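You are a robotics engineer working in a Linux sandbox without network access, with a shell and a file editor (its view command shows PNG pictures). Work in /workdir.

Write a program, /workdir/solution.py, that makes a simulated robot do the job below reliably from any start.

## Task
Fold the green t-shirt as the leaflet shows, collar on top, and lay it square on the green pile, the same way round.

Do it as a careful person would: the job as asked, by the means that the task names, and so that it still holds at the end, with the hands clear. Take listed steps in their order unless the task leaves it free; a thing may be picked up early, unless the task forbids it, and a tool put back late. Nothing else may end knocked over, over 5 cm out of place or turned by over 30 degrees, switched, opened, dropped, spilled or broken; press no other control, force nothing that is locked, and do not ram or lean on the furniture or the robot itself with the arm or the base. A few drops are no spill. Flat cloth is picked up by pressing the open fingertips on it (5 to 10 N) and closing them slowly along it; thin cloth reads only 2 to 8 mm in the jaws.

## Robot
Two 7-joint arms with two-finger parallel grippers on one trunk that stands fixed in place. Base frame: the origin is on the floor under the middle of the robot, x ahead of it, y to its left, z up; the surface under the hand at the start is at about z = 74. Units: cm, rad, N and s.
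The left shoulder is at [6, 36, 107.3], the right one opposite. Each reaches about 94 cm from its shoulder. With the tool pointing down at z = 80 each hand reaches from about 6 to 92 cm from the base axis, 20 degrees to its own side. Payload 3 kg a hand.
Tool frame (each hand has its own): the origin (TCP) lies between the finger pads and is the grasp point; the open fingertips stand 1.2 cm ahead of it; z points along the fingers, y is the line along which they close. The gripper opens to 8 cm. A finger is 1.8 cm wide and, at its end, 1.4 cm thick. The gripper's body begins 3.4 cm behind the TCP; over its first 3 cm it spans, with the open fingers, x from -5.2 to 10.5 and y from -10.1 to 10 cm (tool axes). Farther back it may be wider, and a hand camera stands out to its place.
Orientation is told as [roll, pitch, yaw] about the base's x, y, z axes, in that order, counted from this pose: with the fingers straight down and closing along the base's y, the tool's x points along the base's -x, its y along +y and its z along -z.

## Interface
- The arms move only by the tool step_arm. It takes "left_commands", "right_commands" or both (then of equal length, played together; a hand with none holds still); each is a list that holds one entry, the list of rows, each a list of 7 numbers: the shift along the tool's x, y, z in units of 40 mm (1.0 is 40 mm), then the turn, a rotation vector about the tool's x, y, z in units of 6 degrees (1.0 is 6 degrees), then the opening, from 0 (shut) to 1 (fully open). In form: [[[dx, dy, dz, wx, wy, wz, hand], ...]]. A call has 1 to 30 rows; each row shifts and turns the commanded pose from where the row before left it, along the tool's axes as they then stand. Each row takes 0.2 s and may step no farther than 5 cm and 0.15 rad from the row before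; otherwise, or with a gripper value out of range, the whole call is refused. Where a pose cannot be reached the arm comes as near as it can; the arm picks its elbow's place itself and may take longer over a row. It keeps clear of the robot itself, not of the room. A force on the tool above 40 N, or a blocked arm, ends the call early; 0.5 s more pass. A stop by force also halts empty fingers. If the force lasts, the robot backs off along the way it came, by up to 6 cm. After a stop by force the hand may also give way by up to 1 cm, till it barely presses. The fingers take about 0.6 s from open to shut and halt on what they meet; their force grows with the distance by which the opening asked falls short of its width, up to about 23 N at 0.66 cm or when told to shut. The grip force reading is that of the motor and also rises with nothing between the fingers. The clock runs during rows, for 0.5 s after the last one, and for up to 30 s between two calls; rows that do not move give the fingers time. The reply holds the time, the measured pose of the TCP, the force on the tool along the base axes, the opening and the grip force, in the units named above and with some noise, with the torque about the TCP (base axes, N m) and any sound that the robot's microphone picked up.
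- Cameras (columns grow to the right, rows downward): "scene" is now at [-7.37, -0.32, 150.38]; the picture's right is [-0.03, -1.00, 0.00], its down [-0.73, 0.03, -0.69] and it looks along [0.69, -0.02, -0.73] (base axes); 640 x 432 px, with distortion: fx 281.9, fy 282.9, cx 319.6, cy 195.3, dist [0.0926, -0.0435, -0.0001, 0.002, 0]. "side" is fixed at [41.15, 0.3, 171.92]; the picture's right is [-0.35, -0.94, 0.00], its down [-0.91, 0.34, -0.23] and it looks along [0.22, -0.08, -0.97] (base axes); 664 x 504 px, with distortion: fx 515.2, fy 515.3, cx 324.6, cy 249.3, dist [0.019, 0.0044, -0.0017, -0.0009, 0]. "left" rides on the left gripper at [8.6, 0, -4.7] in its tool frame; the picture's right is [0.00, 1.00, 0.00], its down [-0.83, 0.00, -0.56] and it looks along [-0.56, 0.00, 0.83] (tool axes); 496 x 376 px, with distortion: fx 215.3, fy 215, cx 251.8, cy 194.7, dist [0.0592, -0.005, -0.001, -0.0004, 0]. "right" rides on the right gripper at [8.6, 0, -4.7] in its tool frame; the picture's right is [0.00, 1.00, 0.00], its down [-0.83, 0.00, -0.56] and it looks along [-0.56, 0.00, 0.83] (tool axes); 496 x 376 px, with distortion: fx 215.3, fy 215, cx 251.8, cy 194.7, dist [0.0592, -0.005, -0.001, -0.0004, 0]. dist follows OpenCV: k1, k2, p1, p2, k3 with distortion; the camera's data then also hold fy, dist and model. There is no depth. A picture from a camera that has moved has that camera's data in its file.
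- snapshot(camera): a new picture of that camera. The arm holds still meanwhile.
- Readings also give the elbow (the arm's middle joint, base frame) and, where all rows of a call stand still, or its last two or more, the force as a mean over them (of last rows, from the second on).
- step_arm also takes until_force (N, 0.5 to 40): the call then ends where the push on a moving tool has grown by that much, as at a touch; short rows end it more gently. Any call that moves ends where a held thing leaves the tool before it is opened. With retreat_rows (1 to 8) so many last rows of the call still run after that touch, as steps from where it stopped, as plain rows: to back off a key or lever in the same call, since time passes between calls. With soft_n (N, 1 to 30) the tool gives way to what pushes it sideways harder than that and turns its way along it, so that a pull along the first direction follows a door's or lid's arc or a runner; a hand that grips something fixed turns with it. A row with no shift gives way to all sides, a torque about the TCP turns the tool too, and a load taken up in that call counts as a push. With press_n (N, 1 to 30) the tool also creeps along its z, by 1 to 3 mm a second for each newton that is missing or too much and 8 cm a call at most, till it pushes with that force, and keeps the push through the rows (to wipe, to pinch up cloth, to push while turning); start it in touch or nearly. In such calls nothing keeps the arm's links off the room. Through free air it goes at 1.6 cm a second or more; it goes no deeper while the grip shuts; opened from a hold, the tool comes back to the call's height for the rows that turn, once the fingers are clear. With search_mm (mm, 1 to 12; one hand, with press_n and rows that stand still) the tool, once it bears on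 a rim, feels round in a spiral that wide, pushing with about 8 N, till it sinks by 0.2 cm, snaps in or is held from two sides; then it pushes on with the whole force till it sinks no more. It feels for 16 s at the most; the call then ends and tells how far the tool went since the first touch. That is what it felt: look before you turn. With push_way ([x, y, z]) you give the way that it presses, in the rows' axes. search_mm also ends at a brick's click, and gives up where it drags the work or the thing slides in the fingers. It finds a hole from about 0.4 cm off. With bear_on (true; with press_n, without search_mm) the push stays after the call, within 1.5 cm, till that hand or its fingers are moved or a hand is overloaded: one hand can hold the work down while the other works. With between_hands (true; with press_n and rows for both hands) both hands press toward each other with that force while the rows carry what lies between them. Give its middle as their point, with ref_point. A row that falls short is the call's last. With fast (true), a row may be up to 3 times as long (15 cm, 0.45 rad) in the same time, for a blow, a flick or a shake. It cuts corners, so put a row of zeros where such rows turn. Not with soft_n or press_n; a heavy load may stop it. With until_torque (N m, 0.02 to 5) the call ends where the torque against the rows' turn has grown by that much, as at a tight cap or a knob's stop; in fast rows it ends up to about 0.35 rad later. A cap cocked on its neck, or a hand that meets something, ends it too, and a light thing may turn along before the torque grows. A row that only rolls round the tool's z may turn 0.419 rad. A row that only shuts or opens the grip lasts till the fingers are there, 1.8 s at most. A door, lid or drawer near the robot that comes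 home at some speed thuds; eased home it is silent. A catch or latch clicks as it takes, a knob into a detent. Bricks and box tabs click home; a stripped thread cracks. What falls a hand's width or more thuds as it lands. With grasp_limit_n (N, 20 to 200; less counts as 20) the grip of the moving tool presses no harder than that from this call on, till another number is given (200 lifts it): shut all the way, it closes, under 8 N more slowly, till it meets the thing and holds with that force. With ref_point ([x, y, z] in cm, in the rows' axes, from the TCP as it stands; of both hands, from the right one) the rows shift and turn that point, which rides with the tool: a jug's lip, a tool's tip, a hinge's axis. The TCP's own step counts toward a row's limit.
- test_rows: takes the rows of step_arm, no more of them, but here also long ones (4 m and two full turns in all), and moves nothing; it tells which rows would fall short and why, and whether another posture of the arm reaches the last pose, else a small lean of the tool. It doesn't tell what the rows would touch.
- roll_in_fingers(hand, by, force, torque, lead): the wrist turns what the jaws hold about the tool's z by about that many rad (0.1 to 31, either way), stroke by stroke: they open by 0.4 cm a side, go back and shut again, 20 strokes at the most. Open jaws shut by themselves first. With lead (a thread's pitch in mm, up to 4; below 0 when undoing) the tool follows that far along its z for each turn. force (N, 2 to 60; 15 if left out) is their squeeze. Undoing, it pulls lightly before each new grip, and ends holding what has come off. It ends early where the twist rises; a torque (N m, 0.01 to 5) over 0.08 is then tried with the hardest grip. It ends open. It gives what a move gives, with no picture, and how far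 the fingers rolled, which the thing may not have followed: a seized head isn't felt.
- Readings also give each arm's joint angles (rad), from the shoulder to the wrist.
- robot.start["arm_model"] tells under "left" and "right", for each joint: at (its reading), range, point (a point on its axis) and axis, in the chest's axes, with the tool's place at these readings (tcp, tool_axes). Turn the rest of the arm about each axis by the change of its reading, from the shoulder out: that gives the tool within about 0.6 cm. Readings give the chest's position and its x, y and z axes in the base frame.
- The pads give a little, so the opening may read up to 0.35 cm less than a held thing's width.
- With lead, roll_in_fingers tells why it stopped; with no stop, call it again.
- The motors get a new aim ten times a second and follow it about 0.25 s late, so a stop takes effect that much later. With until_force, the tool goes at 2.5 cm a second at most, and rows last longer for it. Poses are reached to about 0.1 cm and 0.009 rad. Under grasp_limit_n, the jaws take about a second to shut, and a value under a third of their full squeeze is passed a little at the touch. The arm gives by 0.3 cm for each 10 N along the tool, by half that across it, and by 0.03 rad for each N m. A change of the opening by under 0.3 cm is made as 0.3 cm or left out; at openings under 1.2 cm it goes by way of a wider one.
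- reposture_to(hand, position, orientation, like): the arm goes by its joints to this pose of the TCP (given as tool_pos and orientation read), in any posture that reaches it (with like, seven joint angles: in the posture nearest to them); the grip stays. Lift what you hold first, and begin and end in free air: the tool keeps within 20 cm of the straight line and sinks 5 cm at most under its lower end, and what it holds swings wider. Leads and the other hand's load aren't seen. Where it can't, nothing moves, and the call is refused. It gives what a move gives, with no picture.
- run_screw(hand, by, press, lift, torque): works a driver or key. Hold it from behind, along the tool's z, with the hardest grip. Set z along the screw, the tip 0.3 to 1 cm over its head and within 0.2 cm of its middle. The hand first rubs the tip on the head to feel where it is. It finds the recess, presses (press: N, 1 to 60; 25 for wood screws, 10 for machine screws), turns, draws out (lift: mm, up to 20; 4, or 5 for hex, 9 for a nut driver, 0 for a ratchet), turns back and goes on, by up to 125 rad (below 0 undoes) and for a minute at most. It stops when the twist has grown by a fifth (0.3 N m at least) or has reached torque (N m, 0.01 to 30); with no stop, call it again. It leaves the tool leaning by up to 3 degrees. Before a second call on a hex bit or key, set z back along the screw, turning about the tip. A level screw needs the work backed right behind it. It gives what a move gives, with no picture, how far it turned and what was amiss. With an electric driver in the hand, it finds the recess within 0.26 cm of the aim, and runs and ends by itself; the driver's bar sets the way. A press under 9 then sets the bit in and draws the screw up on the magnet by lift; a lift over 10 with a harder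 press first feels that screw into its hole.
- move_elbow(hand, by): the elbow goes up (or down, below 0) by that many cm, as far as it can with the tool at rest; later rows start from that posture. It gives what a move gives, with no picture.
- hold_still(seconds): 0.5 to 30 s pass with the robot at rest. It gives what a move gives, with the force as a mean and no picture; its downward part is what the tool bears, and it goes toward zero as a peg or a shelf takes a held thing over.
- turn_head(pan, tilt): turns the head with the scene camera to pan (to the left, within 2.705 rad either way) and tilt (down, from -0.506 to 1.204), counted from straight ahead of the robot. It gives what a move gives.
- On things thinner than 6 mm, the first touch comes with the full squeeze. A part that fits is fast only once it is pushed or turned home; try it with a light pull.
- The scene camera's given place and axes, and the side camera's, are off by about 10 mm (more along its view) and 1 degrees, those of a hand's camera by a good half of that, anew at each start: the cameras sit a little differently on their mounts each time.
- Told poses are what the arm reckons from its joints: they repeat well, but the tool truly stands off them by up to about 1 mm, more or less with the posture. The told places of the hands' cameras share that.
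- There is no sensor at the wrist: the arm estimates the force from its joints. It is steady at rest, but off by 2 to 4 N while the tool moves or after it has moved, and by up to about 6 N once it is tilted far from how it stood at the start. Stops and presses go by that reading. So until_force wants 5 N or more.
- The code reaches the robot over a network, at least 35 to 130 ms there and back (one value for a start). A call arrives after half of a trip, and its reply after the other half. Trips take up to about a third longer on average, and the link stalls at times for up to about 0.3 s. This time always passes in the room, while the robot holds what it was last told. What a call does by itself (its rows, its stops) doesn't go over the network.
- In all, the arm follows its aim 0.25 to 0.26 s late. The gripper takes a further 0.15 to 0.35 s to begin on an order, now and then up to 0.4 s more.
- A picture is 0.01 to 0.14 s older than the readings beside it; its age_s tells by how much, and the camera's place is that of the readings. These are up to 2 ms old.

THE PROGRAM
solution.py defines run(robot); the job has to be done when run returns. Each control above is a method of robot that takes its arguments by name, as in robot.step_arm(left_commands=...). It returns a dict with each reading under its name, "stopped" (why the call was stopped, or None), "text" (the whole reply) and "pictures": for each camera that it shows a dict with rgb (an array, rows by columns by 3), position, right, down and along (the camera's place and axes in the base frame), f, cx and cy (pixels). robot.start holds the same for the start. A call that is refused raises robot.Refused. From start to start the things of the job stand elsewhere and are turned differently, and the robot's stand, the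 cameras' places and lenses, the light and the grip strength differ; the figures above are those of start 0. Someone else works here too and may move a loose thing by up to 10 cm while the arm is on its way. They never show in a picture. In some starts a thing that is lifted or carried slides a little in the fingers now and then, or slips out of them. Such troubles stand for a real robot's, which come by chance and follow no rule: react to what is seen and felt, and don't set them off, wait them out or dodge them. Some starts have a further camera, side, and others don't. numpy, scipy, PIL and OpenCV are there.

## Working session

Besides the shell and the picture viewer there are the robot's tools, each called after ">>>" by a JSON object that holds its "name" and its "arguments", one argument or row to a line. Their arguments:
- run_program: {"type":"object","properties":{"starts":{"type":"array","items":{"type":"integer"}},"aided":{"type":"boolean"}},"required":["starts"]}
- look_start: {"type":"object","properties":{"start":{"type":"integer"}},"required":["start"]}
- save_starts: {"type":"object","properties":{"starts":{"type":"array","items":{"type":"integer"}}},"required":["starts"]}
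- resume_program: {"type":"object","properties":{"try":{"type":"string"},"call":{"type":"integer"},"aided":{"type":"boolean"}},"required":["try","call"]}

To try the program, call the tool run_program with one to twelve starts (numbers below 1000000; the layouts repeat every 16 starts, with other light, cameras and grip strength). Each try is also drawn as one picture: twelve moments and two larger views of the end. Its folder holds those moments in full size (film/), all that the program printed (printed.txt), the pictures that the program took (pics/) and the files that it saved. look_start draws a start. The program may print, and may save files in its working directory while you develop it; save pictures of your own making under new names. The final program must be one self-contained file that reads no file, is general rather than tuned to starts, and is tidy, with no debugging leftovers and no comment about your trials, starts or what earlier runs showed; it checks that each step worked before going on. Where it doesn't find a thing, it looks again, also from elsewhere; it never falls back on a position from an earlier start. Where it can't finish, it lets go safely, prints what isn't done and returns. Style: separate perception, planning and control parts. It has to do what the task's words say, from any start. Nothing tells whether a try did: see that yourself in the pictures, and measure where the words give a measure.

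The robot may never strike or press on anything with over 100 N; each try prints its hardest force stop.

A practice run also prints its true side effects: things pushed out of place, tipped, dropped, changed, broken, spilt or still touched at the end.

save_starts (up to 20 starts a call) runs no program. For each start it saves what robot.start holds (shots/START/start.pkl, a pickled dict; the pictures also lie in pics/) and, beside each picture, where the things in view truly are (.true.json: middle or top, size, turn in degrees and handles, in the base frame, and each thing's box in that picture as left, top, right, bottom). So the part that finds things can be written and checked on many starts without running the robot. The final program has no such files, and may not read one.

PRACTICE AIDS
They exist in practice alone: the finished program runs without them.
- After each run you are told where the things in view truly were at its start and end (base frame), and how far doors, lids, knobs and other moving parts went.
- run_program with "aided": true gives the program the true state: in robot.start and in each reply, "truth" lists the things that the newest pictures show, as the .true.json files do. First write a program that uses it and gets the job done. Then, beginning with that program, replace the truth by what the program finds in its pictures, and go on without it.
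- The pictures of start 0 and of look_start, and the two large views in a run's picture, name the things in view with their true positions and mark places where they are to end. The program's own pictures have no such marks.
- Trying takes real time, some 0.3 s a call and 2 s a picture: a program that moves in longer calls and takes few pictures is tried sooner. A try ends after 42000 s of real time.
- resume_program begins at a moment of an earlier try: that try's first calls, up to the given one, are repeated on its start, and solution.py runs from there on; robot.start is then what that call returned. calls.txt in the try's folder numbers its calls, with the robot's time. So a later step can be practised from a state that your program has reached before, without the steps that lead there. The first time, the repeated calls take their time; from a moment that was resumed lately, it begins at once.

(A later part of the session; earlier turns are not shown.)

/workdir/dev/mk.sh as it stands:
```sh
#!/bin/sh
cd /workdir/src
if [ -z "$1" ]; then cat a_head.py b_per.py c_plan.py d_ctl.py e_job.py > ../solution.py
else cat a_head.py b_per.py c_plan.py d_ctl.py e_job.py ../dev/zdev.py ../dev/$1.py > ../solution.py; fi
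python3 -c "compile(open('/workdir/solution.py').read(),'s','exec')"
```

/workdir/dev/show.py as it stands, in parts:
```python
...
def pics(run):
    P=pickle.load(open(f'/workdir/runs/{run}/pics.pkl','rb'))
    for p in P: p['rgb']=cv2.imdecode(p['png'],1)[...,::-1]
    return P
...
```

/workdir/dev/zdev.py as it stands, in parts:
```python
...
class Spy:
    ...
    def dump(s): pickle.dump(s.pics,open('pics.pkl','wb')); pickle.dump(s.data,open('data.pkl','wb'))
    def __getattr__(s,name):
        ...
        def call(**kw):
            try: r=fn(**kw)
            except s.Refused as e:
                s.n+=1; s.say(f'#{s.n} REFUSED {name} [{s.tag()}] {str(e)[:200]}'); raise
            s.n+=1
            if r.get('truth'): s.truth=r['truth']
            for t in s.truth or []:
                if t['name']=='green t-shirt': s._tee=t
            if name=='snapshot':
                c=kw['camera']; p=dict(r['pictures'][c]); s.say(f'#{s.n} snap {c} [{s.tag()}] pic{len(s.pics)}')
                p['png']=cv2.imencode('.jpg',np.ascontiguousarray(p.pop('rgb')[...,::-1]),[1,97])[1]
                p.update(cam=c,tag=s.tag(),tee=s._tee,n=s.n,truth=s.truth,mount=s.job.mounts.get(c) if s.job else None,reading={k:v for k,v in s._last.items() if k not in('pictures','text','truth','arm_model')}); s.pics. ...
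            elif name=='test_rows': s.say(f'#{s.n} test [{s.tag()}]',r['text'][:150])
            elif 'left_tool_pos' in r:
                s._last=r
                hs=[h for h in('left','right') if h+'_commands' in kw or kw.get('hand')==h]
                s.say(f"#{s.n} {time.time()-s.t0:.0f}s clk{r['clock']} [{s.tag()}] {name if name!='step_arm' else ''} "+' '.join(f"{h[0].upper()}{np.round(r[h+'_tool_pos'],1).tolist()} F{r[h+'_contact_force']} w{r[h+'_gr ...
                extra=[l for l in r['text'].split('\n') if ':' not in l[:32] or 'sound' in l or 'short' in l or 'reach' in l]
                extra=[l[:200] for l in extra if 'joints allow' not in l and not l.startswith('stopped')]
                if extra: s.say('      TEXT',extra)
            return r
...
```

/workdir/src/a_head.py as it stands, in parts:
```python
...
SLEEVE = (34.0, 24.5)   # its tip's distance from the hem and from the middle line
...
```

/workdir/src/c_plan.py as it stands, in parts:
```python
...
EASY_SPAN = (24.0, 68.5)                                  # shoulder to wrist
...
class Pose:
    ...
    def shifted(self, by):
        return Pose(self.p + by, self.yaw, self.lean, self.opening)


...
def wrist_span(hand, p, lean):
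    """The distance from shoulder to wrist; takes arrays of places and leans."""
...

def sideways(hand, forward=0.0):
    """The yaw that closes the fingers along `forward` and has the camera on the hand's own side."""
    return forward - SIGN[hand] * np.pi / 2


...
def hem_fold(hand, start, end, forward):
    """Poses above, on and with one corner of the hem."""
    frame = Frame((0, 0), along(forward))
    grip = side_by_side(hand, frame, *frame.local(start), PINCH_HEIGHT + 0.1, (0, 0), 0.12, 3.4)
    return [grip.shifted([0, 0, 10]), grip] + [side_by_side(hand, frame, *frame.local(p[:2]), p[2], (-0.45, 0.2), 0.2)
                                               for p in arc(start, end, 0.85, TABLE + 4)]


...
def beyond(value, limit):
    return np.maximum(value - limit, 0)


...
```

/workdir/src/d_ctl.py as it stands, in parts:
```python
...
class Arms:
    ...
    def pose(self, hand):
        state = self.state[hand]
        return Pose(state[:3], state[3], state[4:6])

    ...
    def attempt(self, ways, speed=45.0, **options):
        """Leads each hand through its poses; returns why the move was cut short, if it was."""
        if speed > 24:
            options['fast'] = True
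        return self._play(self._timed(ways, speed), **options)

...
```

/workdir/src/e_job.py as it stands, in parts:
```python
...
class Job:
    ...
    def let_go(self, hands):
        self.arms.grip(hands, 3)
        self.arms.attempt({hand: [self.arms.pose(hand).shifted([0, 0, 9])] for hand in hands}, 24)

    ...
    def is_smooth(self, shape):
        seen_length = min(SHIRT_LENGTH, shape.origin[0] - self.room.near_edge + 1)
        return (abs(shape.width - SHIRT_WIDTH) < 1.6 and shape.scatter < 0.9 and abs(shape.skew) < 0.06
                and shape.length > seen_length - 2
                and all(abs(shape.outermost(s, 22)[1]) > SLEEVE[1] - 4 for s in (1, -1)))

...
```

```bash
cd /workdir/dev; python3 - <<'E'
s=open('../src/c_plan.py').read()
s=s.replace("p[2], (-0.45, 0.2), 0.2)","p[2], (-0.25, 0.2), 0.2)")
s=s.replace('''def sideways(hand, forward=0.0):''','''def lifted_off(hand, pose):
    """The way up from the cloth; close to the shoulder it slants outward."""
    high = pose.shifted([0, 0, 9])
    outward = min(8, 1.5 * beyond(EASY_SPAN[0], wrist_span(hand, high.p, high.lean)))
    return [pose.shifted([0, 0, 3]), high.shifted([outward, 0, 0])]


def sideways(hand, forward=0.0):''')
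open('../src/c_plan.py','w').write(s)
s=open('../src/e_job.py').read()
s=s.replace("self.arms.attempt({hand: [self.arms.pose(hand).shifted([0, 0, 9])] for hand in hands}, 24)","self.arms.attempt({hand: lifted_off(hand, self.arms.pose(hand)) for hand in hands}, 24)")
s=s.replace("> SLEEVE[1] - 4 for","> SLEEVE[1] - 5 for")
open('../src/e_job.py','w').write(s)
s=open('zdev.py').read()
s=s.replace("s.pics.append(p)","s.pics.append(p); s.dump()")
open('zdev.py','w').write(s)
E
./mk.sh v1; cat fake.py | head -30
```

```text
"""kinematics-only stand-in for smoke tests"""
import numpy as np, pickle, sys, importlib.util, json, os
from scipy.spatial.transform import Rotation as Rot
D=np.diag([-1.,1,-1])
class Fake:
    class Refused(Exception): pass
    def __init__(s,i):
        s.start=pickle.load(open(f'/workdir/shots/{i}/start.pkl','rb')); s.start['truth']=json.load(open(f'/workdir/shots/{i}/pics/000_scene.true.json'))['things']
        s.r=dict(s.start); s.clock=0
    def step_arm(s,fast=False,**kw):
        r=dict(s.r)
        for h in('left','right'):
            if h+'_commands' not in kw: continue
            rows=kw[h+'_commands'][0]; assert 1<=len(rows)<=30
            p=np.array(r[h+'_tool_pos'],float); R=Rot.from_euler('xyz',r[h+'_orientation']).as_matrix()@D
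            for w in rows:
                w=np.array(w); m=3 if fast else 1
                assert np.linalg.norm(w[:3])*4<=5*m+1e-6 and np.linalg.norm(w[3:6])*np.radians(6)<=.15*m+1e-6,(w,fast)
                p=p+R@w[:3]*4; R=R@Rot.from_rotvec(w[3:6]*np.radians(6)).as_matrix()
            r[h+'_tool_pos']=p.tolist(); r[h+'_orientation']=Rot.from_matrix(R@D).as_euler('xyz').tolist(); r[h+'_gripper_width']=max(.4,8*w[6])
        s.clock+=.2*len(rows)+.5; r['clock']=round(s.clock,1); s.r=r; return r
    def test_rows(s,**kw): return {"text":"","stopped":None}
    def snapshot(s,camera): return {'pictures':{camera:s.start['pictures'][camera]},'stopped':None}
if __name__=='__main__':
    sp=importlib.util.spec_from_file_location('sol','/workdir/solution.py'); m=importlib.util.module_from_spec(sp); sp.loader.exec_module(m)
    os.makedirs('/tmp/f',exist_ok=True); os.chdir('/tmp/f')
    for i in sys.argv[1:]: m.run(Fake(int(i)))
```

>>> {"name": "run_program", "arguments": {
  "starts": [0,1,2,3,4,5,7,8,10,11,13,14],
  "aided": true
}}

```text
start 0: the program ran to its end; ended at 247 s after 132 calls; force stops 1, the hardest at 40 N; side effects: none; picture: runs/016_start0/film.png
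truly, at the start (base frame, cm): green t-shirt middle [60.9, -0.6, 76.8], its own corners (two of the hem, then the upper outer ends) [[58.2, -6.6, 74.2], [67.3, -5.0, 74.2], [70.4, -2.3, 74.1], [52.1, -3.9, 74.1]], the middle of its top edge [64.2, 9.0, 74.2], 20% lying open; folded green t-shirt middle [48.6, -24.8, 77.1], turned -64.0 degrees; folded green t-shirt middle [49.8, -25.3, 75.0], turned -67.0 degrees
truly, at the end (base frame, cm): green t-shirt middle [46.8, -25.8, 79.5], its own corners (two of the hem, then the upper outer ends) [[53.7, -18.0, 78.7], [58.6, -26.9, 78.8], [47.8, -21.7, 80.6], [46.9, -23.2, 78.9]], the middle of its top edge [57.6, -22.9, 78.3], 28% lying open; folded green t-shirt middle [48.6, -24.8, 77.1], turned -64.0 degrees; folded green t-shirt middle [49.8, -25.3, 75.0], turned -67.0 degrees

start 1: the program ran to its end; ended at 298 s after 156 calls; force stops 0; side effects: none; picture: runs/016_start1/film.png
truly, at the start (base frame, cm): green t-shirt middle [70.0, 15.3, 76.8], its own corners (two of the hem, then the upper outer ends) [[70.2, 8.8, 74.2], [77.7, 14.1, 74.2], [79.3, 17.9, 74.1], [63.5, 8.6, 74.1]], the middle of its top edge [68.9, 25.5, 74.2], 21% lying open; folded green t-shirt middle [66.6, -20.5, 77.1], turned -93.0 degrees; folded green t-shirt middle [67.6, -21.7, 75.0], turned -95.0 degrees
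truly, at the end (base frame, cm): green t-shirt middle [53.3, -0.7, 76.6], its own corners (two of the hem, then the upper outer ends) [[50.2, -1.8, 76.8], [47.5, -0.7, 77.2], [47.1, 0.7, 75.4], [52.6, -2.0, 74.1]], the middle of its top edge [45.0, -5.6, 74.2], 20% lying open; folded green t-shirt middle [66.6, -20.6, 77.1], turned -91.0 degrees; folded green t-shirt middle [67.6, -21.7, 75.0], turned -95.0 degrees

start 2: the program ran to its end; ended at 434 s after 242 calls; force stops 1, the hardest at 40 N; side effects: none; picture: runs/016_start2/film.png
truly, at the start (base frame, cm): green t-shirt middle [52.1, 21.4, 76.8], its own corners (two of the hem, then the upper outer ends) [[49.1, 15.6, 74.2], [58.3, 16.7, 74.2], [61.5, 19.2, 74.1], [43.2, 18.7, 74.1]], the middle of its top edge [56.0, 30.8, 74.2], 20% lying open; folded green t-shirt middle [42.7, -4.1, 77.1], turned -84.0 degrees; folded green t-shirt middle [44.1, -4.4, 75.0], turned -87.0 degrees
truly, at the end (base frame, cm): green t-shirt middle [38.3, 13.1, 75.3], its own corners (two of the hem, then the upper outer ends) [[54.3, 6.6, 75.4], [31.9, 0.4, 74.3], [50.6, 5.6, 76.9], [41.7, 24.5, 75.3]], the middle of its top edge [42.8, 23.9, 75.2], 32% lying open; folded green t-shirt middle [42.8, -4.8, 77.1], turned -88.0 degrees; folded green t-shirt middle [44.4, -4.8, 75.0], turned -88.0 degrees

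start 3: the program ran to its end; ended at 84 s after 54 calls; force stops 1, the hardest at 40 N; side effects: none; picture: runs/016_start3/film.png
truly, at the start (base frame, cm): green t-shirt middle [68.4, 25.9, 76.8], its own corners (two of the hem, then the upper outer ends) [[64.9, 20.3, 74.2], [74.1, 20.6, 74.2], [77.6, 22.7, 74.1], [59.3, 24.0, 74.1]], the middle of its top edge [73.2, 34.8, 74.2], 21% lying open; folded green t-shirt middle [59.6, -4.9, 77.1], turned -107.0 degrees; folded green t-shirt middle [60.2, -5.9, 75.0], turned -110.0 degrees; t-shirt leaflet middle [91.8, 11.0, 87.3], turned -80.0 degrees
truly, at the end (base frame, cm): green t-shirt middle [68.4, 25.9, 76.8], its own corners (two of the hem, then the upper outer ends) [[64.9, 20.3, 74.2], [74.1, 20.6, 74.2], [77.6, 22.7, 74.1], [59.3, 24.0, 74.1]], the middle of its top edge [73.2, 34.8, 74.2], 21% lying open

start 4: the program ran to its end; ended at 234 s after 127 calls; force stops 2, the hardest at 40 N; side effects: spare tees was pushed out of place; picture: runs/016_start4/film.png
truly, at the start (base frame, cm): green t-shirt middle [59.9, 23.0, 76.8], its own corners (two of the hem, then the upper outer ends) [[59.0, 16.5, 74.2], [67.3, 20.5, 74.2], [69.5, 23.9, 74.1], [52.4, 17.5, 74.1]], the middle of its top edge [60.6, 33.1, 74.2], 20% lying open; folded green t-shirt middle [47.4, -2.2, 77.1], turned -108.0 degrees; folded green t-shirt middle [48.0, -3.2, 75.0], turned -110.0 degrees
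truly, at the end (base frame, cm): green t-shirt middle [43.7, -29.4, 79.5], its own corners (two of the hem, then the upper outer ends) [[53.2, -27.6, 78.9], [49.5, -38.4, 78.6], [50.2, -31.4, 78.6], [46.3, -33.2, 79.0]], the middle of its top edge [54.7, -33.7, 78.3], 29% lying open; folded green t-shirt middle [44.8, -30.0, 77.1], turned -110.0 degrees; folded green t-shirt middle [45.6, -30.6, 75.0], turned -110.0 degrees

start 5: the program ran to its end; ended at 417 s after 232 calls; force stops 1, the hardest at 40 N; side effects: none; picture: runs/016_start5/film.png
truly, at the start (base frame, cm): green t-shirt middle [44.9, 14.8, 76.8], its own corners (two of the hem, then the upper outer ends) [[44.8, 8.3, 74.2], [52.5, 13.2, 74.2], [54.4, 16.8, 74.1], [38.1, 8.5, 74.1]], the middle of its top edge [44.5, 25.0, 74.2], 21% lying open; folded green t-shirt middle [35.5, -25.5, 77.1], turned -83.0 degrees; folded green t-shirt middle [36.9, -25.8, 75.0], turned -86.0 degrees
truly, at the end (base frame, cm): green t-shirt middle [38.2, -3.9, 74.8], its own corners (two of the hem, then the upper outer ends) [[43.4, 0.1, 75.2], [22.0, 15.2, 75.7], [55.9, 10.9, 74.5], [28.0, -17.6, 74.2]], the middle of its top edge [51.8, -14.7, 74.2], 57% lying open; folded green t-shirt middle [35.6, -25.7, 77.1], turned -84.0 degrees; folded green t-shirt middle [37.2, -25.4, 75.0], turned -84.0 degrees

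start 7: the program ran to its end; ended at 232 s after 129 calls; force stops 1, the hardest at 40 N; side effects: none; picture: runs/016_start7/film.png
truly, at the start (base frame, cm): green t-shirt middle [58.2, 27.1, 76.8], its own corners (two of the hem, then the upper outer ends) [[54.3, 21.8, 74.2], [63.5, 21.5, 74.2], [67.1, 23.4, 74.1], [48.9, 25.8, 74.1]], the middle of its top edge [63.5, 35.8, 74.2], 20% lying open; folded green t-shirt middle [50.5, -7.4, 77.1], turned -76.0 degrees; folded green t-shirt middle [51.9, -7.3, 75.0], turned -79.0 degrees
truly, at the end (base frame, cm): green t-shirt middle [35.1, 5.7, 75.2], its own corners (two of the hem, then the upper outer ends) [[26.4, 5.5, 72.0], [25.7, 0.8, 72.4], [32.4, 6.4, 75.0], [29.5, 7.6, 75.3]], the middle of its top edge [26.3, 1.9, 72.1], 24% lying open; folded green t-shirt middle [50.6, -7.2, 77.1], turned -78.0 degrees; folded green t-shirt middle [52.0, -6.7, 75.0], turned -78.0 degrees

start 8: the program ran to its end; ended at 204 s after 111 calls; force stops 1, the hardest at 40 N; side effects: none; picture: runs/016_start8/film.png
truly, at the start (base frame, cm): green t-shirt middle [46.2, 5.5, 76.8], its own corners (two of the hem, then the upper outer ends) [[45.8, -1.0, 74.2], [53.7, 3.7, 74.2], [55.7, 7.3, 74.1], [39.1, -0.6, 74.1]], the middle of its top edge [46.0, 15.7, 74.2], 20% lying open; t-shirt leaflet middle [73.3, 6.6, 87.3], turned -84.0 degrees; folded green t-shirt middle [43.1, -35.2, 77.1], turned -106.0 degrees; folded green t-shirt middle [43.7, -36.3, 75.0], turned -109.0 degrees
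truly, at the end (base frame, cm): green t-shirt middle [41.2, 14.2, 76.4], its own corners (two of the hem, then the upper outer ends) [[42.5, 12.2, 76.7], [40.9, 9.2, 80.6], [40.7, 5.6, 74.1], [30.5, 19.3, 74.1]], the middle of its top edge [47.7, 21.7, 74.2], 25% lying open; folded green t-shirt middle [43.1, -35.3, 77.1], turned -106.0 degrees; folded green t-shirt middle [43.7, -36.3, 75.0], turned -109.0 degrees

start 10: the program ran to its end; ended at 458 s after 240 calls; force stops 2, the hardest at 40 N; side effects: none; picture: runs/016_start10/film.png
truly, at the start (base frame, cm): green t-shirt middle [68.8, 15.4, 76.8], its own corners (two of the hem, then the upper outer ends) [[68.1, 8.9, 74.2], [76.3, 13.1, 74.2], [78.4, 16.5, 74.1], [61.4, 9.7, 74.1]], the middle of its top edge [69.3, 25.5, 74.2], 20% lying open; folded green t-shirt middle [53.8, -17.2, 77.1], turned -75.0 degrees; folded green t-shirt middle [55.1, -17.0, 75.0], turned -78.0 degrees
truly, at the end (base frame, cm): green t-shirt middle [53.5, -21.7, 79.6], its own corners (two of the hem, then the upper outer ends) [[60.2, -14.4, 78.6], [63.5, -27.4, 78.4], [56.7, -16.0, 79.9], [54.9, -22.7, 78.9]], the middle of its top edge [65.2, -19.2, 78.3], 29% lying open; folded green t-shirt middle [54.6, -22.0, 77.1], turned -76.0 degrees; folded green t-shirt middle [56.1, -21.5, 75.0], turned -77.0 degrees

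start 11: the program ran to its end; ended at 241 s after 130 calls; force stops 1, the hardest at 40 N; side effects: spare tee is still touched; picture: runs/016_start11/film.png
truly, at the start (base frame, cm): green t-shirt middle [42.3, 25.7, 76.8], its own corners (two of the hem, then the upper outer ends) [[39.9, 19.6, 74.2], [48.9, 21.6, 74.2], [51.9, 24.3, 74.1], [33.7, 22.1, 74.1]], the middle of its top edge [45.3, 35.4, 74.2], 20% lying open; folded green t-shirt middle [36.9, -5.8, 77.1], turned -106.0 degrees; folded green t-shirt middle [37.6, -6.9, 75.0], turned -109.0 degrees; t-shirt leaflet middle [74.8, 20.5, 87.3], turned -81.0 degrees
truly, at the end (base frame, cm): green t-shirt middle [24.9, 7.1, 75.5], its own corners (two of the hem, then the upper outer ends) [[15.2, 2.9, 74.2], [17.8, -1.9, 73.9], [25.8, 4.4, 75.1], [24.3, 9.4, 75.9]], the middle of its top edge [17.4, 0.1, 73.9], 23% lying open; folded green t-shirt middle [39.2, -5.5, 77.1], turned -114.0 degrees; folded green t-shirt middle [39.4, -5.6, 75.0], turned -114.0 degrees

start 13: the program ran to its end; ended at 98 s after 66 calls; force stops 2, the hardest at 40 N; side effects: none; picture: runs/016_start13/film.png
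truly, at the start (base frame, cm): green t-shirt middle [46.5, -10.2, 76.8], its own corners (two of the hem, then the upper outer ends) [[46.8, -16.7, 74.2], [54.2, -11.2, 74.2], [55.8, -7.5, 74.1], [40.1, -17.0, 74.1]], the middle of its top edge [45.3, -0.1, 74.2], 20% lying open; t-shirt leaflet middle [71.8, -23.1, 87.3], turned -92.0 degrees; folded green t-shirt middle [42.4, -44.5, 77.1], turned -89.0 degrees; folded green t-shirt middle [43.5, -45.3, 75.0], turned -92.0 degrees
truly, at the end (base frame, cm): green t-shirt middle [36.0, -2.7, 74.8], its own corners (two of the hem, then the upper outer ends) [[51.5, 17.7, 74.2], [57.0, -14.0, 74.2], [30.8, -28.0, 74.3], [27.2, 17.8, 74.9]], the middle of its top edge [35.6, -4.5, 74.6], 67% lying open; folded green t-shirt middle [42.4, -44.5, 77.1], turned -89.0 degrees; folded green t-shirt middle [43.5, -45.3, 75.0], turned -92.0 degrees

start 14: the program ran to its end; ended at 250 s after 134 calls; force stops 1, the hardest at 40 N; side effects: spare tees was pushed out of place; picture: runs/016_start14/film.png
truly, at the start (base frame, cm): green t-shirt middle [65.9, 28.3, 76.8], its own corners (two of the hem, then the upper outer ends) [[64.9, 21.8, 74.2], [73.2, 25.7, 74.2], [75.5, 29.1, 74.1], [58.3, 22.9, 74.1]], the middle of its top edge [66.7, 38.4, 74.2], 21% lying open; folded green t-shirt middle [59.5, -1.1, 77.1], turned -57.0 degrees; folded green t-shirt middle [60.7, -1.5, 75.0], turned -59.0 degrees
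truly, at the end (base frame, cm): green t-shirt middle [62.0, -18.1, 79.5], its own corners (two of the hem, then the upper outer ends) [[66.6, -9.4, 78.7], [71.9, -15.7, 78.8], [68.5, -15.4, 79.3], [68.4, -20.1, 79.8]], the middle of its top edge [70.7, -11.0, 78.3], 27% lying open; folded green t-shirt middle [63.3, -17.3, 77.1], turned -53.0 degrees; folded green t-shirt middle [64.3, -17.1, 75.0], turned -53.0 degrees
```

```bash
cd /workdir/runs; for s in 0 1 2 3 4 5 7 8 10 11 13 14; do echo "== $s"; grep -E "TROUBLE|STOP|EXC|REFUSED|TEXT|Error" 016_start$s/log.txt | sed -E 's/ q\[[^]]*\]//g' | cut -c1-260 | head -12; done
```

```text
== 0
#4 23s clk7.4 [survey/feel_top]  R[48.1,-27.5,78.9] F[-0.4,-0.7,3.4] w1.99 STOP stopped in row 14 (right hand): the force on the tool passed its limit at 40 N (the readings are from after th
#41 686s clk61.4 [spread/take_end/pinch_by_touch]  L[47.7,9.2,75.4] F[-0.5,0.7,4.1] w3.4 STOP stopped in row 7 (left hand): the force on the tool changed by as much as was asked; the commanded pose now li
#50 1176s clk80.5 [spread/hang_by_sleeves/take_end/pinch_by_touch]  R[45.8,2.5,75.4] F[-0.5,0.1,2.9] w3.4 STOP stopped in row 7 (right hand): the force on the tool changed by as much as was asked; the commanded pose now l
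#54 1496s clk91.4 [spread/hang_by_sleeves/stretch]  L[49.2,35.8,118.0] F[-1.1,-3.1,-2.2] w0.36 R[48.8,-15.8,117.9] F[0.3,2.6,2.5] w0.34 STOP stopped in row 26 (right hand): the force on the tool changed by as much as was asked; the commanded pose now 
      TEXT ["left hand out of reach, approached as far as the arm can: row 1 (row 1: the arm would meet the robot's body; short by 2.3 cm and 0.0 rad)"]
      TEXT ["left hand out of reach, approached as far as the arm can: row 1 (row 1: the arm would meet the robot's body; short by 4.3 cm and 0.0 rad)"]
      TEXT ['left hand out of reach, approached as far as the arm can: row 1 (row 1: the arm would meet the other arm; short by 1.3 cm and 0.035 rad)']
== 1
#4 24s clk7.4 [survey/feel_top]  R[65.8,-21.0,79.3] F[-1.7,-0.4,-0.3] w2.01 STOP stopped in row 11 (right hand): the force on the tool changed by as much as was asked; the commanded pose now 
#43 657s clk63.1 [spread/take_end/pinch_by_touch]  L[47.3,10.2,75.4] F[-0.2,0.3,1.6] w3.08 STOP stopped in row 7 (left hand): the force on the tool changed by as much as was asked; the commanded pose now li
#52 1149s clk82.9 [spread/hang_by_sleeves/take_end/pinch_by_touch]  R[49.2,-0.2,75.5] F[0.1,-0.9,1.3] w3.38 STOP stopped in row 7 (right hand): the force on the tool changed by as much as was asked; the commanded pose now l
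#56 1459s clk94.4 [spread/hang_by_sleeves/stretch]  L[52.0,37.2,117.9] F[-1.0,-2.4,0.0] w0.34 R[52.0,-17.0,118.0] F[-0.1,0.9,-0.8] w0.23 STOP stopped in row 28 (left hand): the force on the tool changed by as much as was asked; the commanded pose now l
#66 1809s clk111.7 [spread/hang_by_sleeves/take_end/pinch_by_touch]  R[47.0,-4.6,75.5] F[0.2,-0.8,2.0] w3.42 STOP stopped in row 7 (right hand): the force on the tool changed by as much as was asked; the commanded pose now l
#81 2547s clk142.7 [spread/hang_by_sleeves/take_end/pinch_by_touch]  R[44.0,-4.1,75.5] F[0.0,-0.6,1.8] w3.38 STOP stopped in row 7 (right hand): the force on the tool changed by as much as was asked; the commanded pose now l
#93 3062s clk166.4 [spread/take_end/pinch_by_touch]  L[42.0,-18.9,75.4] F[-0.4,0.7,2.7] w3.5 STOP stopped in row 7 (left hand): the force on the tool changed by as much as was asked; the commanded pose now li
#102 3473s clk182.3 [spread/hang_by_sleeves/take_end/pinch_by_touch]  R[48.3,7.3,75.6] F[0.8,-0.5,1.9] w3.46 STOP stopped in row 7 (right hand): the force on the tool changed by as much as was asked; the commanded pose now l
#109 3788s clk193.4 [spread/hang_by_sleeves/take_end/pinch_by_touch]  R[48.8,6.7,75.6] F[-0.8,-0.5,2.8] w3.46 STOP stopped in row 7 (right hand): the force on the tool changed by as much as was asked; the commanded pose now l
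#113 4057s clk203.1 [spread/hang_by_sleeves/stretch]  L[52.1,33.7,117.8] F[-0.3,-4.5,0.3] w0.34 R[52.1,-13.5,117.9] F[-0.6,3.2,-0.8] w0.27 STOP stopped in row 21 (left hand): the force on the tool changed by as much as was asked; the commanded pose now l
#123 4443s clk219.4 [spread/hang_by_sleeves/take_end/pinch_by_touch]  R[45.7,4.0,75.5] F[-0.7,-0.6,2.9] w3.38 STOP stopped in row 7 (right hand): the force on the tool changed by as much as was asked; the commanded pose now l
#127 4672s clk233.8 [spread/hang_by_sleeves/stretch]  L[52.0,35.2,117.9] F[-0.1,-3.0,1.2] w0.34 R[51.8,-15.1,117.9] F[0.1,2.4,-1.0] w0.38 STOP stopped in row 24 (left hand): the force on the tool changed by as much as was asked; the commanded pose now l
== 2
#4 24s clk7.8 [survey/feel_top]  R[41.1,-3.9,78.9] F[-2.3,-0.2,5.2] w1.98 STOP stopped in row 14 (right hand): the force on the tool passed its limit at 40 N (the readings are from after th
#49 841s clk79.1 [spread/take_end/pinch_by_touch]  L[42.1,2.2,75.5] F[1.4,0.2,2.1] w3.39 STOP stopped in row 7 (left hand): the force on the tool changed by as much as was asked; the commanded pose now li
#58 1273s clk94.7 [spread/hang_by_sleeves/take_end/pinch_by_touch]  R[47.6,-5.0,75.6] F[0.7,-0.1,2.3] w3.42 STOP stopped in row 7 (right hand): the force on the tool changed by as much as was asked; the commanded pose now l
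#62 1628s clk105.5 [spread/hang_by_sleeves/stretch]  L[45.9,25.7,117.9] F[1.4,-3.8,0.9] w0.32 R[45.8,-25.4,118.0] F[0.6,3.2,0.5] w0.35 STOP stopped in row 25 (left hand): the force on the tool changed by as much as was asked; the commanded pose now l
#72 2068s clk121.1 [spread/hang_by_sleeves/take_end/pinch_by_touch]  R[44.4,-13.5,75.5] F[-0.3,1.7,3.2] w3.42 STOP stopped in row 7 (right hand): the force on the tool changed by as much as was asked; the commanded pose now l
#76 2369s clk132.8 [spread/hang_by_sleeves/stretch]  L[46.0,26.9,118.0] F[1.2,-3.6,0.7] w0.29 R[46.0,-26.8,117.9] F[0.5,4.3,0.3] w0.29 STOP stopped in row 28 (left hand): the force on the tool changed by as much as was asked; the commanded pose now l
#86 2788s clk148.6 [spread/hang_by_sleeves/take_end/pinch_by_touch]  R[48.3,-15.7,75.5] F[0.0,0.0,1.7] w3.68 STOP stopped in row 7 (right hand): the force on the tool changed by as much as was asked; the commanded pose now l
#90 3099s clk160.0 [spread/hang_by_sleeves/stretch]  L[46.0,27.3,118.0] F[2.1,-2.5,0.8] w0.29 R[46.0,-27.2,118.0] F[0.1,3.5,-0.4] w0.26 STOP stopped in row 28 (right hand): the force on the tool changed by as much as was asked; the commanded pose now 
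#98 3335s clk173.7 [spread/take_end/pinch_by_touch]  L[28.8,-18.3,75.4] F[2.3,-1.0,2.1] w3.39 STOP stopped in row 7 (left hand): the force on the tool changed by as much as was asked; the commanded pose now li
#107 3754s clk189.3 [spread/hang_by_sleeves/take_end/pinch_by_touch]  R[35.2,0.7,75.5] F[-1.0,0.5,4.7] w4.29 STOP stopped in row 7 (right hand): the force on the tool changed by as much as was asked; the commanded pose now l
#111 4076s clk200.2 [spread/hang_by_sleeves/stretch]  L[46.0,23.4,118.1] F[1.5,-4.1,1.5] w0.32 R[46.1,-23.6,117.9] F[0.3,3.7,-1.0] w0.26 STOP stopped in row 21 (right hand): the force on the tool changed by as much as was asked; the commanded pose now 
#122 4525s clk220.8 [spread/hang_by_sleeves/take_end/pinch_by_touch]  R[37.5,-5.7,75.6] F[0.0,-0.1,1.4] w3.36 STOP stopped in row 7 (right hand): the force on the tool changed by as much as was asked; the commanded pose now l
== 3
#4 26s clk8.8 [survey/feel_top]  R[58.2,-3.5,79.2] F[-1.0,0.5,2.7] w1.99 STOP stopped in row 12 (right hand): the force on the tool passed its limit at 40 N (the readings are from after th
   !! TROUBLE the print on the pile was not seen often enough
#31 155s clk49.0 [survey/feel_top]  R[58.1,-3.4,79.3] F[-0.5,0.7,2.7] w1.99 STOP stopped in row 11 (right hand): the force on the tool changed by as much as was asked; the commanded pose now 
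   !! TROUBLE the print on the pile was not seen often enough
== 4
#4 33s clk9.9 [survey/feel_top]  R[44.6,-2.3,79.0] F[-1.0,-0.7,3.4] w1.93 STOP stopped in row 14 (right hand): the force on the tool passed its limit at 40 N (the readings are from after th
#47 772s clk76.0 [spread/take_end/pinch_by_touch]  L[43.9,1.3,75.6] F[0.6,2.8,1.1] w3.43 STOP stopped in row 7 (left hand): the force on the tool changed by as much as was asked; the commanded pose now li
#56 1288s clk95.2 [spread/hang_by_sleeves/take_end/pinch_by_touch]  R[37.4,-3.6,75.5] F[0.4,0.8,0.5] w3.38 STOP stopped in row 7 (right hand): the force on the tool changed by as much as was asked; the commanded pose now l
#60 1633s clk109.2 [spread/hang_by_sleeves/stretch]  L[42.1,26.7,117.8] F[0.2,0.5,-0.2] w0.36 R[42.1,-22.5,117.9] F[0.4,1.2,-0.7] w0.4 STOP stopped in row 23 (left hand): the force on the tool changed by as much as was asked; the commanded pose now l
      TEXT ['right hand out of reach, approached as far as the arm can: row 2 (row 2: joint 4 at its end (1 is at the shoulder); short by 2.2 cm and 0.0 rad)']
      TEXT ['right hand out of reach, approached as far as the arm can: row 1 (row 1: joint 4 at its end (1 is at the shoulder); short by 2.5 cm and 0.0 rad)']
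#120 3839s clk224.9 [put_pile_back/slide_pile/push_pile]  R[41.0,-40.0,76.0] F[1.0,1.7,-0.6] w7.97 STOP stopped in row 6 (right hand): the force on the tool passed its limit at 40 N (the readings are from after the
   !! TROUBLE a move was cut short (stopped in row 6 (right hand): the force on the tool passed its limit at 40 N (the readings are from after the stop); the commanded pose is now the measured one)
== 5
#4 22s clk6.3 [survey/feel_top]  R[34.4,-26.2,79.4] F[-0.5,-1.1,0.7] w2.05 STOP stopped in row 11 (right hand): the force on the tool passed its limit at 40 N (the readings are from after th
#48 703s clk69.0 [spread/take_end/pinch_by_touch]  L[39.1,1.5,75.5] F[0.9,1.3,2.4] w3.4 STOP stopped in row 7 (left hand): the force on the tool changed by as much as was asked; the commanded pose now li
#57 1088s clk84.7 [spread/hang_by_sleeves/take_end/pinch_by_touch]  R[35.7,-9.5,75.5] F[0.6,-1.4,2.9] w3.37 STOP stopped in row 7 (right hand): the force on the tool changed by as much as was asked; the commanded pose now l
#61 1413s clk96.5 [spread/hang_by_sleeves/stretch]  L[42.0,27.2,117.9] F[-0.3,-2.7,0.1] w0.3 R[42.0,-27.0,118.0] F[-1.4,4.0,0.6] w0.26 STOP stopped in row 28 (right hand): the force on the tool changed by as much as was asked; the commanded pose now 
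#71 1826s clk113.7 [spread/hang_by_sleeves/take_end/pinch_by_touch]  R[42.5,-13.6,75.4] F[-1.3,-0.8,2.8] w3.37 STOP stopped in row 7 (right hand): the force on the tool changed by as much as was asked; the commanded pose now l
#75 2225s clk129.0 [spread/hang_by_sleeves/stretch]  L[41.9,27.9,118.0] F[1.1,-3.1,-0.5] w0.3 R[42.0,-27.8,118.0] F[-0.3,3.7,1.1] w0.3 STOP stopped in row 28 (right hand): the force on the tool changed by as much as was asked; the commanded pose now 
#85 2631s clk146.1 [spread/hang_by_sleeves/take_end/pinch_by_touch]  R[42.1,-14.5,75.5] F[-0.2,-0.8,1.5] w3.43 STOP stopped in row 7 (right hand): the force on the tool changed by as much as was asked; the commanded pose now l
#89 3010s clk160.9 [spread/hang_by_sleeves/stretch]  L[42.1,26.6,118.0] F[0.0,-1.8,0.1] w0.3 R[42.1,-26.4,117.9] F[-1.6,2.9,-0.1] w0.4 STOP stopped in row 27 (right hand): the force on the tool changed by as much as was asked; the commanded pose now 
#97 3226s clk174.0 [spread/take_end/pinch_by_touch]  L[30.6,-27.4,75.2] F[-0.7,1.4,1.5] w3.37 STOP stopped in row 7 (left hand): the force on the tool changed by as much as was asked; the commanded pose now li
#106 3580s clk188.2 [spread/hang_by_sleeves/take_end/pinch_by_touch]  R[41.8,-4.3,75.5] F[-1.4,-1.7,2.4] w3.43 STOP stopped in row 7 (right hand): the force on the tool changed by as much as was asked; the commanded pose now l
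#110 3997s clk198.6 [spread/hang_by_sleeves/stretch]  L[42.2,24.5,118.1] F[-0.4,-2.6,-0.6] w0.26 R[42.1,-24.8,117.9] F[-1.4,3.4,0.0] w0.33 STOP stopped in row 24 (right hand): the force on the tool changed by as much as was asked; the commanded pose now 
#120 4405s clk215.1 [spread/hang_by_sleeves/take_end/pinch_by_touch]  R[34.3,-5.3,75.5] F[0.2,0.2,3.6] w3.4 STOP stopped in row 7 (right hand): the force on the tool changed by as much as was asked; the commanded pose now l
== 7
#4 24s clk7.8 [survey/feel_top]  R[46.9,-9.3,78.9] F[-1.3,1.1,4.9] w2.01 STOP stopped in row 14 (right hand): the force on the tool passed its limit at 40 N (the readings are from after th
#48 815s clk75.4 [spread/take_end/pinch_by_touch]  L[41.6,3.9,75.5] F[0.8,0.9,3.5] w3.41 STOP stopped in row 7 (left hand): the force on the tool changed by as much as was asked; the commanded pose now li
#57 1253s clk90.8 [spread/hang_by_sleeves/take_end/pinch_by_touch]  R[39.7,-2.6,75.4] F[0.6,1.2,1.3] w3.41 STOP stopped in row 7 (right hand): the force on the tool changed by as much as was asked; the commanded pose now l
#61 1681s clk105.1 [spread/hang_by_sleeves/stretch]  L[46.1,27.0,117.8] F[0.9,-3.8,1.5] w0.3 R[46.2,-22.7,118.0] F[2.9,4.0,-0.3] w0.4 STOP stopped in row 24 (right hand): the force on the tool changed by as much as was asked; the commanded pose now 
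#118 3626s clk215.3 [turn_over/pinch]  L[46.8,9.0,77.9] F[-0.7,0.2,2.0] w4.59 R[45.7,-5.0,77.9] F[1.9,0.2,0.5] w4.63 STOP stopped in row 3 (left hand): the arm was blocked (arm near the other arm); the commanded pose is now the meas
   !! TROUBLE a move was cut short (stopped in row 3 (left hand): the arm was blocked (arm near the other arm); the commanded pose is now the measured one)
== 8
#4 25s clk7.2 [survey/feel_top]  R[41.6,-35.4,79.2] F[-2.2,0.7,2.0] w1.99 STOP stopped in row 12 (right hand): the force on the tool passed its limit at 40 N (the readings are from after th
#43 683s clk61.5 [spread/take_end/pinch_by_touch]  L[36.9,1.4,75.5] F[-0.4,-0.7,2.3] w3.35 STOP stopped in row 7 (left hand): the force on the tool changed by as much as was asked; the commanded pose now li
#52 1098s clk78.3 [spread/hang_by_sleeves/take_end/pinch_by_touch]  R[36.6,-8.0,75.6] F[-0.9,-1.8,3.9] w3.43 STOP stopped in row 7 (right hand): the force on the tool changed by as much as was asked; the commanded pose now l
#56 1397s clk88.9 [spread/hang_by_sleeves/stretch]  L[41.9,26.6,117.9] F[0.3,-5.5,0.1] w0.35 R[42.2,-26.6,117.9] F[-1.0,5.0,-1.4] w0.27 STOP stopped in row 27 (right hand): the force on the tool changed by as much as was asked; the commanded pose now 
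#66 1781s clk105.8 [spread/hang_by_sleeves/take_end/pinch_by_touch]  R[41.1,-13.4,75.5] F[-1.0,-1.9,1.3] w3.39 STOP stopped in row 7 (right hand): the force on the tool changed by as much as was asked; the commanded pose now l
#70 2042s clk116.6 [spread/hang_by_sleeves/stretch]  L[42.0,26.2,117.8] F[0.5,-4.2,-0.2] w0.35 R[42.0,-26.0,117.9] F[-1.3,3.6,0.9] w0.27 STOP stopped in row 26 (left hand): the force on the tool changed by as much as was asked; the commanded pose now l
#80 2432s clk132.2 [spread/hang_by_sleeves/take_end/pinch_by_touch]  R[36.4,-13.4,75.4] F[-0.5,1.0,1.3] w3.35 STOP stopped in row 7 (right hand): the force on the tool changed by as much as was asked; the commanded pose now l
#84 2839s clk147.7 [spread/hang_by_sleeves/stretch]  L[41.9,26.6,118.0] F[0.0,-4.7,-1.2] w0.35 R[42.0,-26.6,117.9] F[-1.2,3.8,0.2] w0.31 STOP stopped in row 27 (left hand): the force on the tool changed by as much as was asked; the commanded pose now l
#92 3019s clk160.2 [spread/take_end/pinch_by_touch]  L[30.0,-26.7,75.9] F[0.7,0.1,0.0] w3.39 STOP stopped in row 7 (left hand): the force on the tool changed by as much as was asked; the commanded pose now li
#101 3372s clk174.6 [spread/hang_by_sleeves/take_end/pinch_by_touch]  R[33.2,-4.2,75.5] F[-1.9,-0.4,1.5] w3.39 STOP stopped in row 7 (right hand): the force on the tool changed by as much as was asked; the commanded pose now l
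#105 3837s clk189.6 [spread/hang_by_sleeves/stretch]  L[42.3,27.6,118.0] F[0.9,-1.9,-1.9] w0.31 R[41.9,-27.5,118.1] F[-2.6,2.0,1.7] w0.0 STOP stopped in row 28 (right hand): the held thing left the tool; the commanded pose is now the measured one
   !! TROUBLE the cloth is not between the fingers
== 10
#4 28s clk8.5 [survey/feel_top]  R[53.5,-17.9,79.2] F[1.2,-0.2,3.0] w2.04 STOP stopped in row 12 (right hand): the force on the tool passed its limit at 40 N (the readings are from after th
#48 711s clk75.8 [spread/take_end/pinch_by_touch]  L[41.9,9.7,75.5] F[1.1,0.2,2.4] w3.42 STOP stopped in row 7 (left hand): the force on the tool changed by as much as was asked; the commanded pose now li
#57 1104s clk91.3 [spread/hang_by_sleeves/take_end/pinch_by_touch]  R[45.8,2.8,75.7] F[0.8,0.1,3.5] w3.42 STOP stopped in row 7 (right hand): the force on the tool changed by as much as was asked; the commanded pose now l
#61 1448s clk101.5 [spread/hang_by_sleeves/stretch]  L[51.9,31.1,118.0] F[0.7,-2.7,0.4] w0.32 R[52.0,-15.1,117.9] F[0.6,2.5,1.3] w0.42 STOP stopped in row 21 (right hand): the force on the tool changed by as much as was asked; the commanded pose now 
#71 1871s clk119.8 [spread/hang_by_sleeves/take_end/pinch_by_touch]  R[49.0,-1.2,75.8] F[2.0,0.0,3.7] w3.38 STOP stopped in row 7 (right hand): the force on the tool changed by as much as was asked; the commanded pose now l
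#75 2270s clk134.2 [spread/hang_by_sleeves/stretch]  L[52.0,32.7,118.0] F[0.5,-1.6,-1.1] w0.32 R[51.8,-16.6,118.0] F[0.5,2.5,-1.0] w0.29 STOP stopped in row 23 (right hand): the force on the tool changed by as much as was asked; the commanded pose now 
#86 2800s clk155.3 [spread/hang_by_sleeves/take_end/pinch_by_touch]  R[46.2,-0.8,75.8] F[0.8,-1.5,4.1] w3.4 STOP stopped in row 7 (right hand): the force on the tool changed by as much as was asked; the commanded pose now l
#90 3080s clk164.8 [spread/hang_by_sleeves/stretch]  L[51.9,31.8,118.0] F[0.0,-3.2,-1.0] w0.32 R[52.1,-16.0,117.9] F[1.7,1.7,1.1] w0.38 STOP stopped in row 22 (right hand): the force on the tool changed by as much as was asked; the commanded pose now 
#98 3327s clk178.5 [spread/take_end/pinch_by_touch]  L[43.8,-17.4,75.5] F[0.9,0.5,2.2] w3.46 STOP stopped in row 7 (left hand): the force on the tool changed by as much as was asked; the commanded pose now li
#107 3786s clk193.8 [spread/hang_by_sleeves/take_end/pinch_by_touch]  R[47.3,7.6,75.5] F[0.0,-0.2,3.6] w3.42 STOP stopped in row 7 (right hand): the force on the tool changed by as much as was asked; the commanded pose now l
#111 4123s clk204.3 [spread/hang_by_sleeves/stretch]  L[51.9,32.5,117.8] F[-0.5,-3.2,0.1] w0.23 R[51.9,-16.3,118.0] F[0.1,3.3,0.0] w0.36 STOP stopped in row 23 (right hand): the force on the tool changed by as much as was asked; the commanded pose now 
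#121 4544s clk222.4 [spread/hang_by_sleeves/take_end/pinch_by_touch]  R[48.9,3.5,75.5] F[0.2,-0.4,1.6] w3.36 STOP stopped in row 7 (right hand): the force on the tool changed by as much as was asked; the commanded pose now l
== 11
#4 21s clk7.2 [survey/feel_top]  R[34.1,-3.7,79.4] F[-2.1,0.5,-0.6] w2.04 STOP stopped in row 11 (right hand): the force on the tool passed its limit at 40 N (the readings are from after th
#54 947s clk89.8 [spread/take_end/pinch_by_touch]  L[41.3,2.7,75.5] F[-0.8,0.2,0.6] w3.4 STOP stopped in row 7 (left hand): the force on the tool changed by as much as was asked; the commanded pose now li
#63 1412s clk105.5 [spread/hang_by_sleeves/take_end/pinch_by_touch]  R[38.2,-4.6,75.5] F[-1.5,0.0,2.1] w3.4 STOP stopped in row 7 (right hand): the force on the tool changed by as much as was asked; the commanded pose now l
#67 1709s clk116.8 [spread/hang_by_sleeves/stretch]  L[41.9,26.2,118.0] F[-0.9,-3.1,-0.8] w0.33 R[42.0,-22.1,117.9] F[0.5,4.2,-1.0] w0.37 STOP stopped in row 22 (right hand): the force on the tool changed by as much as was asked; the commanded pose now 
#113 4048s clk215.5 [turn_over/pinch]  L[38.8,9.0,80.9] F[-0.6,2.1,-1.4] w4.59 R[39.0,-7.0,80.6] F[-0.7,0.6,-2.0] w4.59 STOP stopped in row 8 (left hand): the arm was blocked (arm near the other arm); the commanded pose is now the meas
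   !! TROUBLE a move was cut short (stopped in row 8 (left hand): the arm was blocked (arm near the other arm); the commanded pose is now the measured one)
== 13
#4 23s clk7.3 [survey/feel_top]  R[39.6,-45.3,79.4] F[-0.5,-0.3,0.3] w2.0 STOP stopped in row 12 (right hand): the force on the tool passed its limit at 40 N (the readings are from after th
#40 664s clk54.4 [spread/take_end/pinch_by_touch]  L[47.2,1.3,75.5] F[-0.5,0.4,2.6] w3.38 STOP stopped in row 7 (left hand): the force on the tool changed by as much as was asked; the commanded pose now li
#49 1050s clk69.8 [spread/hang_by_sleeves/take_end/pinch_by_touch]  R[35.5,-5.0,75.5] F[-0.2,0.2,1.4] w3.38 STOP stopped in row 7 (right hand): the force on the tool changed by as much as was asked; the commanded pose now l
#53 1336s clk79.5 [spread/hang_by_sleeves/stretch]  L[42.0,24.7,117.9] F[-0.3,-3.8,0.0] w0.25 R[42.0,-24.3,118.0] F[0.3,4.1,0.0] w0.23 STOP stopped in row 23 (right hand): the force on the tool changed by as much as was asked; the commanded pose now 
#61 1513s clk91.6 [spread/lay_from_hem/pinch]  L[52.0,16.0,76.1] F[-0.2,1.2,-1.6] w3.2 R[57.1,-13.4,76.2] F[0.5,0.1,1.6] w3.2 STOP stopped in row 4 (right hand): the force on the tool passed its limit at 40 N (the readings are from after the
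   !! TROUBLE a move was cut short (stopped in row 4 (right hand): the force on the tool passed its limit at 40 N (the readings are from after the stop); the commanded pose is now the measured one)
== 14
#4 26s clk8.8 [survey/feel_top]  R[59.4,-3.1,79.3] F[2.6,0.4,-0.5] w1.98 STOP stopped in row 11 (right hand): the force on the tool changed by as much as was asked; the commanded pose now 
#54 823s clk87.2 [spread/take_end/pinch_by_touch]  L[47.0,10.9,75.6] F[1.7,1.4,3.9] w3.48 STOP stopped in row 7 (left hand): the force on the tool changed by as much as was asked; the commanded pose now li
#63 1213s clk101.5 [spread/hang_by_sleeves/take_end/pinch_by_touch]  R[50.0,2.8,75.6] F[0.9,-0.2,3.2] w3.38 STOP stopped in row 7 (right hand): the force on the tool changed by as much as was asked; the commanded pose now l
#67 1514s clk110.8 [spread/hang_by_sleeves/stretch]  L[52.1,33.8,117.9] F[0.8,-1.9,-2.0] w0.31 R[52.0,-13.7,118.0] F[1.0,2.7,2.0] w0.34 STOP stopped in row 21 (left hand): the force on the tool changed by as much as was asked; the commanded pose now l
      TEXT ['left hand out of reach, approached as far as the arm can: row 1 (row 1: the arm would meet the other arm; short by 1.2 cm and 0.035 rad)']
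#129 4162s clk243.3 [put_pile_back/slide_pile/push_pile]  R[70.1,-25.4,76.3] F[1.2,0.2,0.9] w8.01 STOP stopped in row 10 (right hand): the force on the tool passed its limit at 40 N (the readings are from after th
   !! TROUBLE a move was cut short (stopped in row 10 (right hand): the force on the tool passed its limit at 40 N (the readings are from after the stop); the commanded pose is now the measured one)
```

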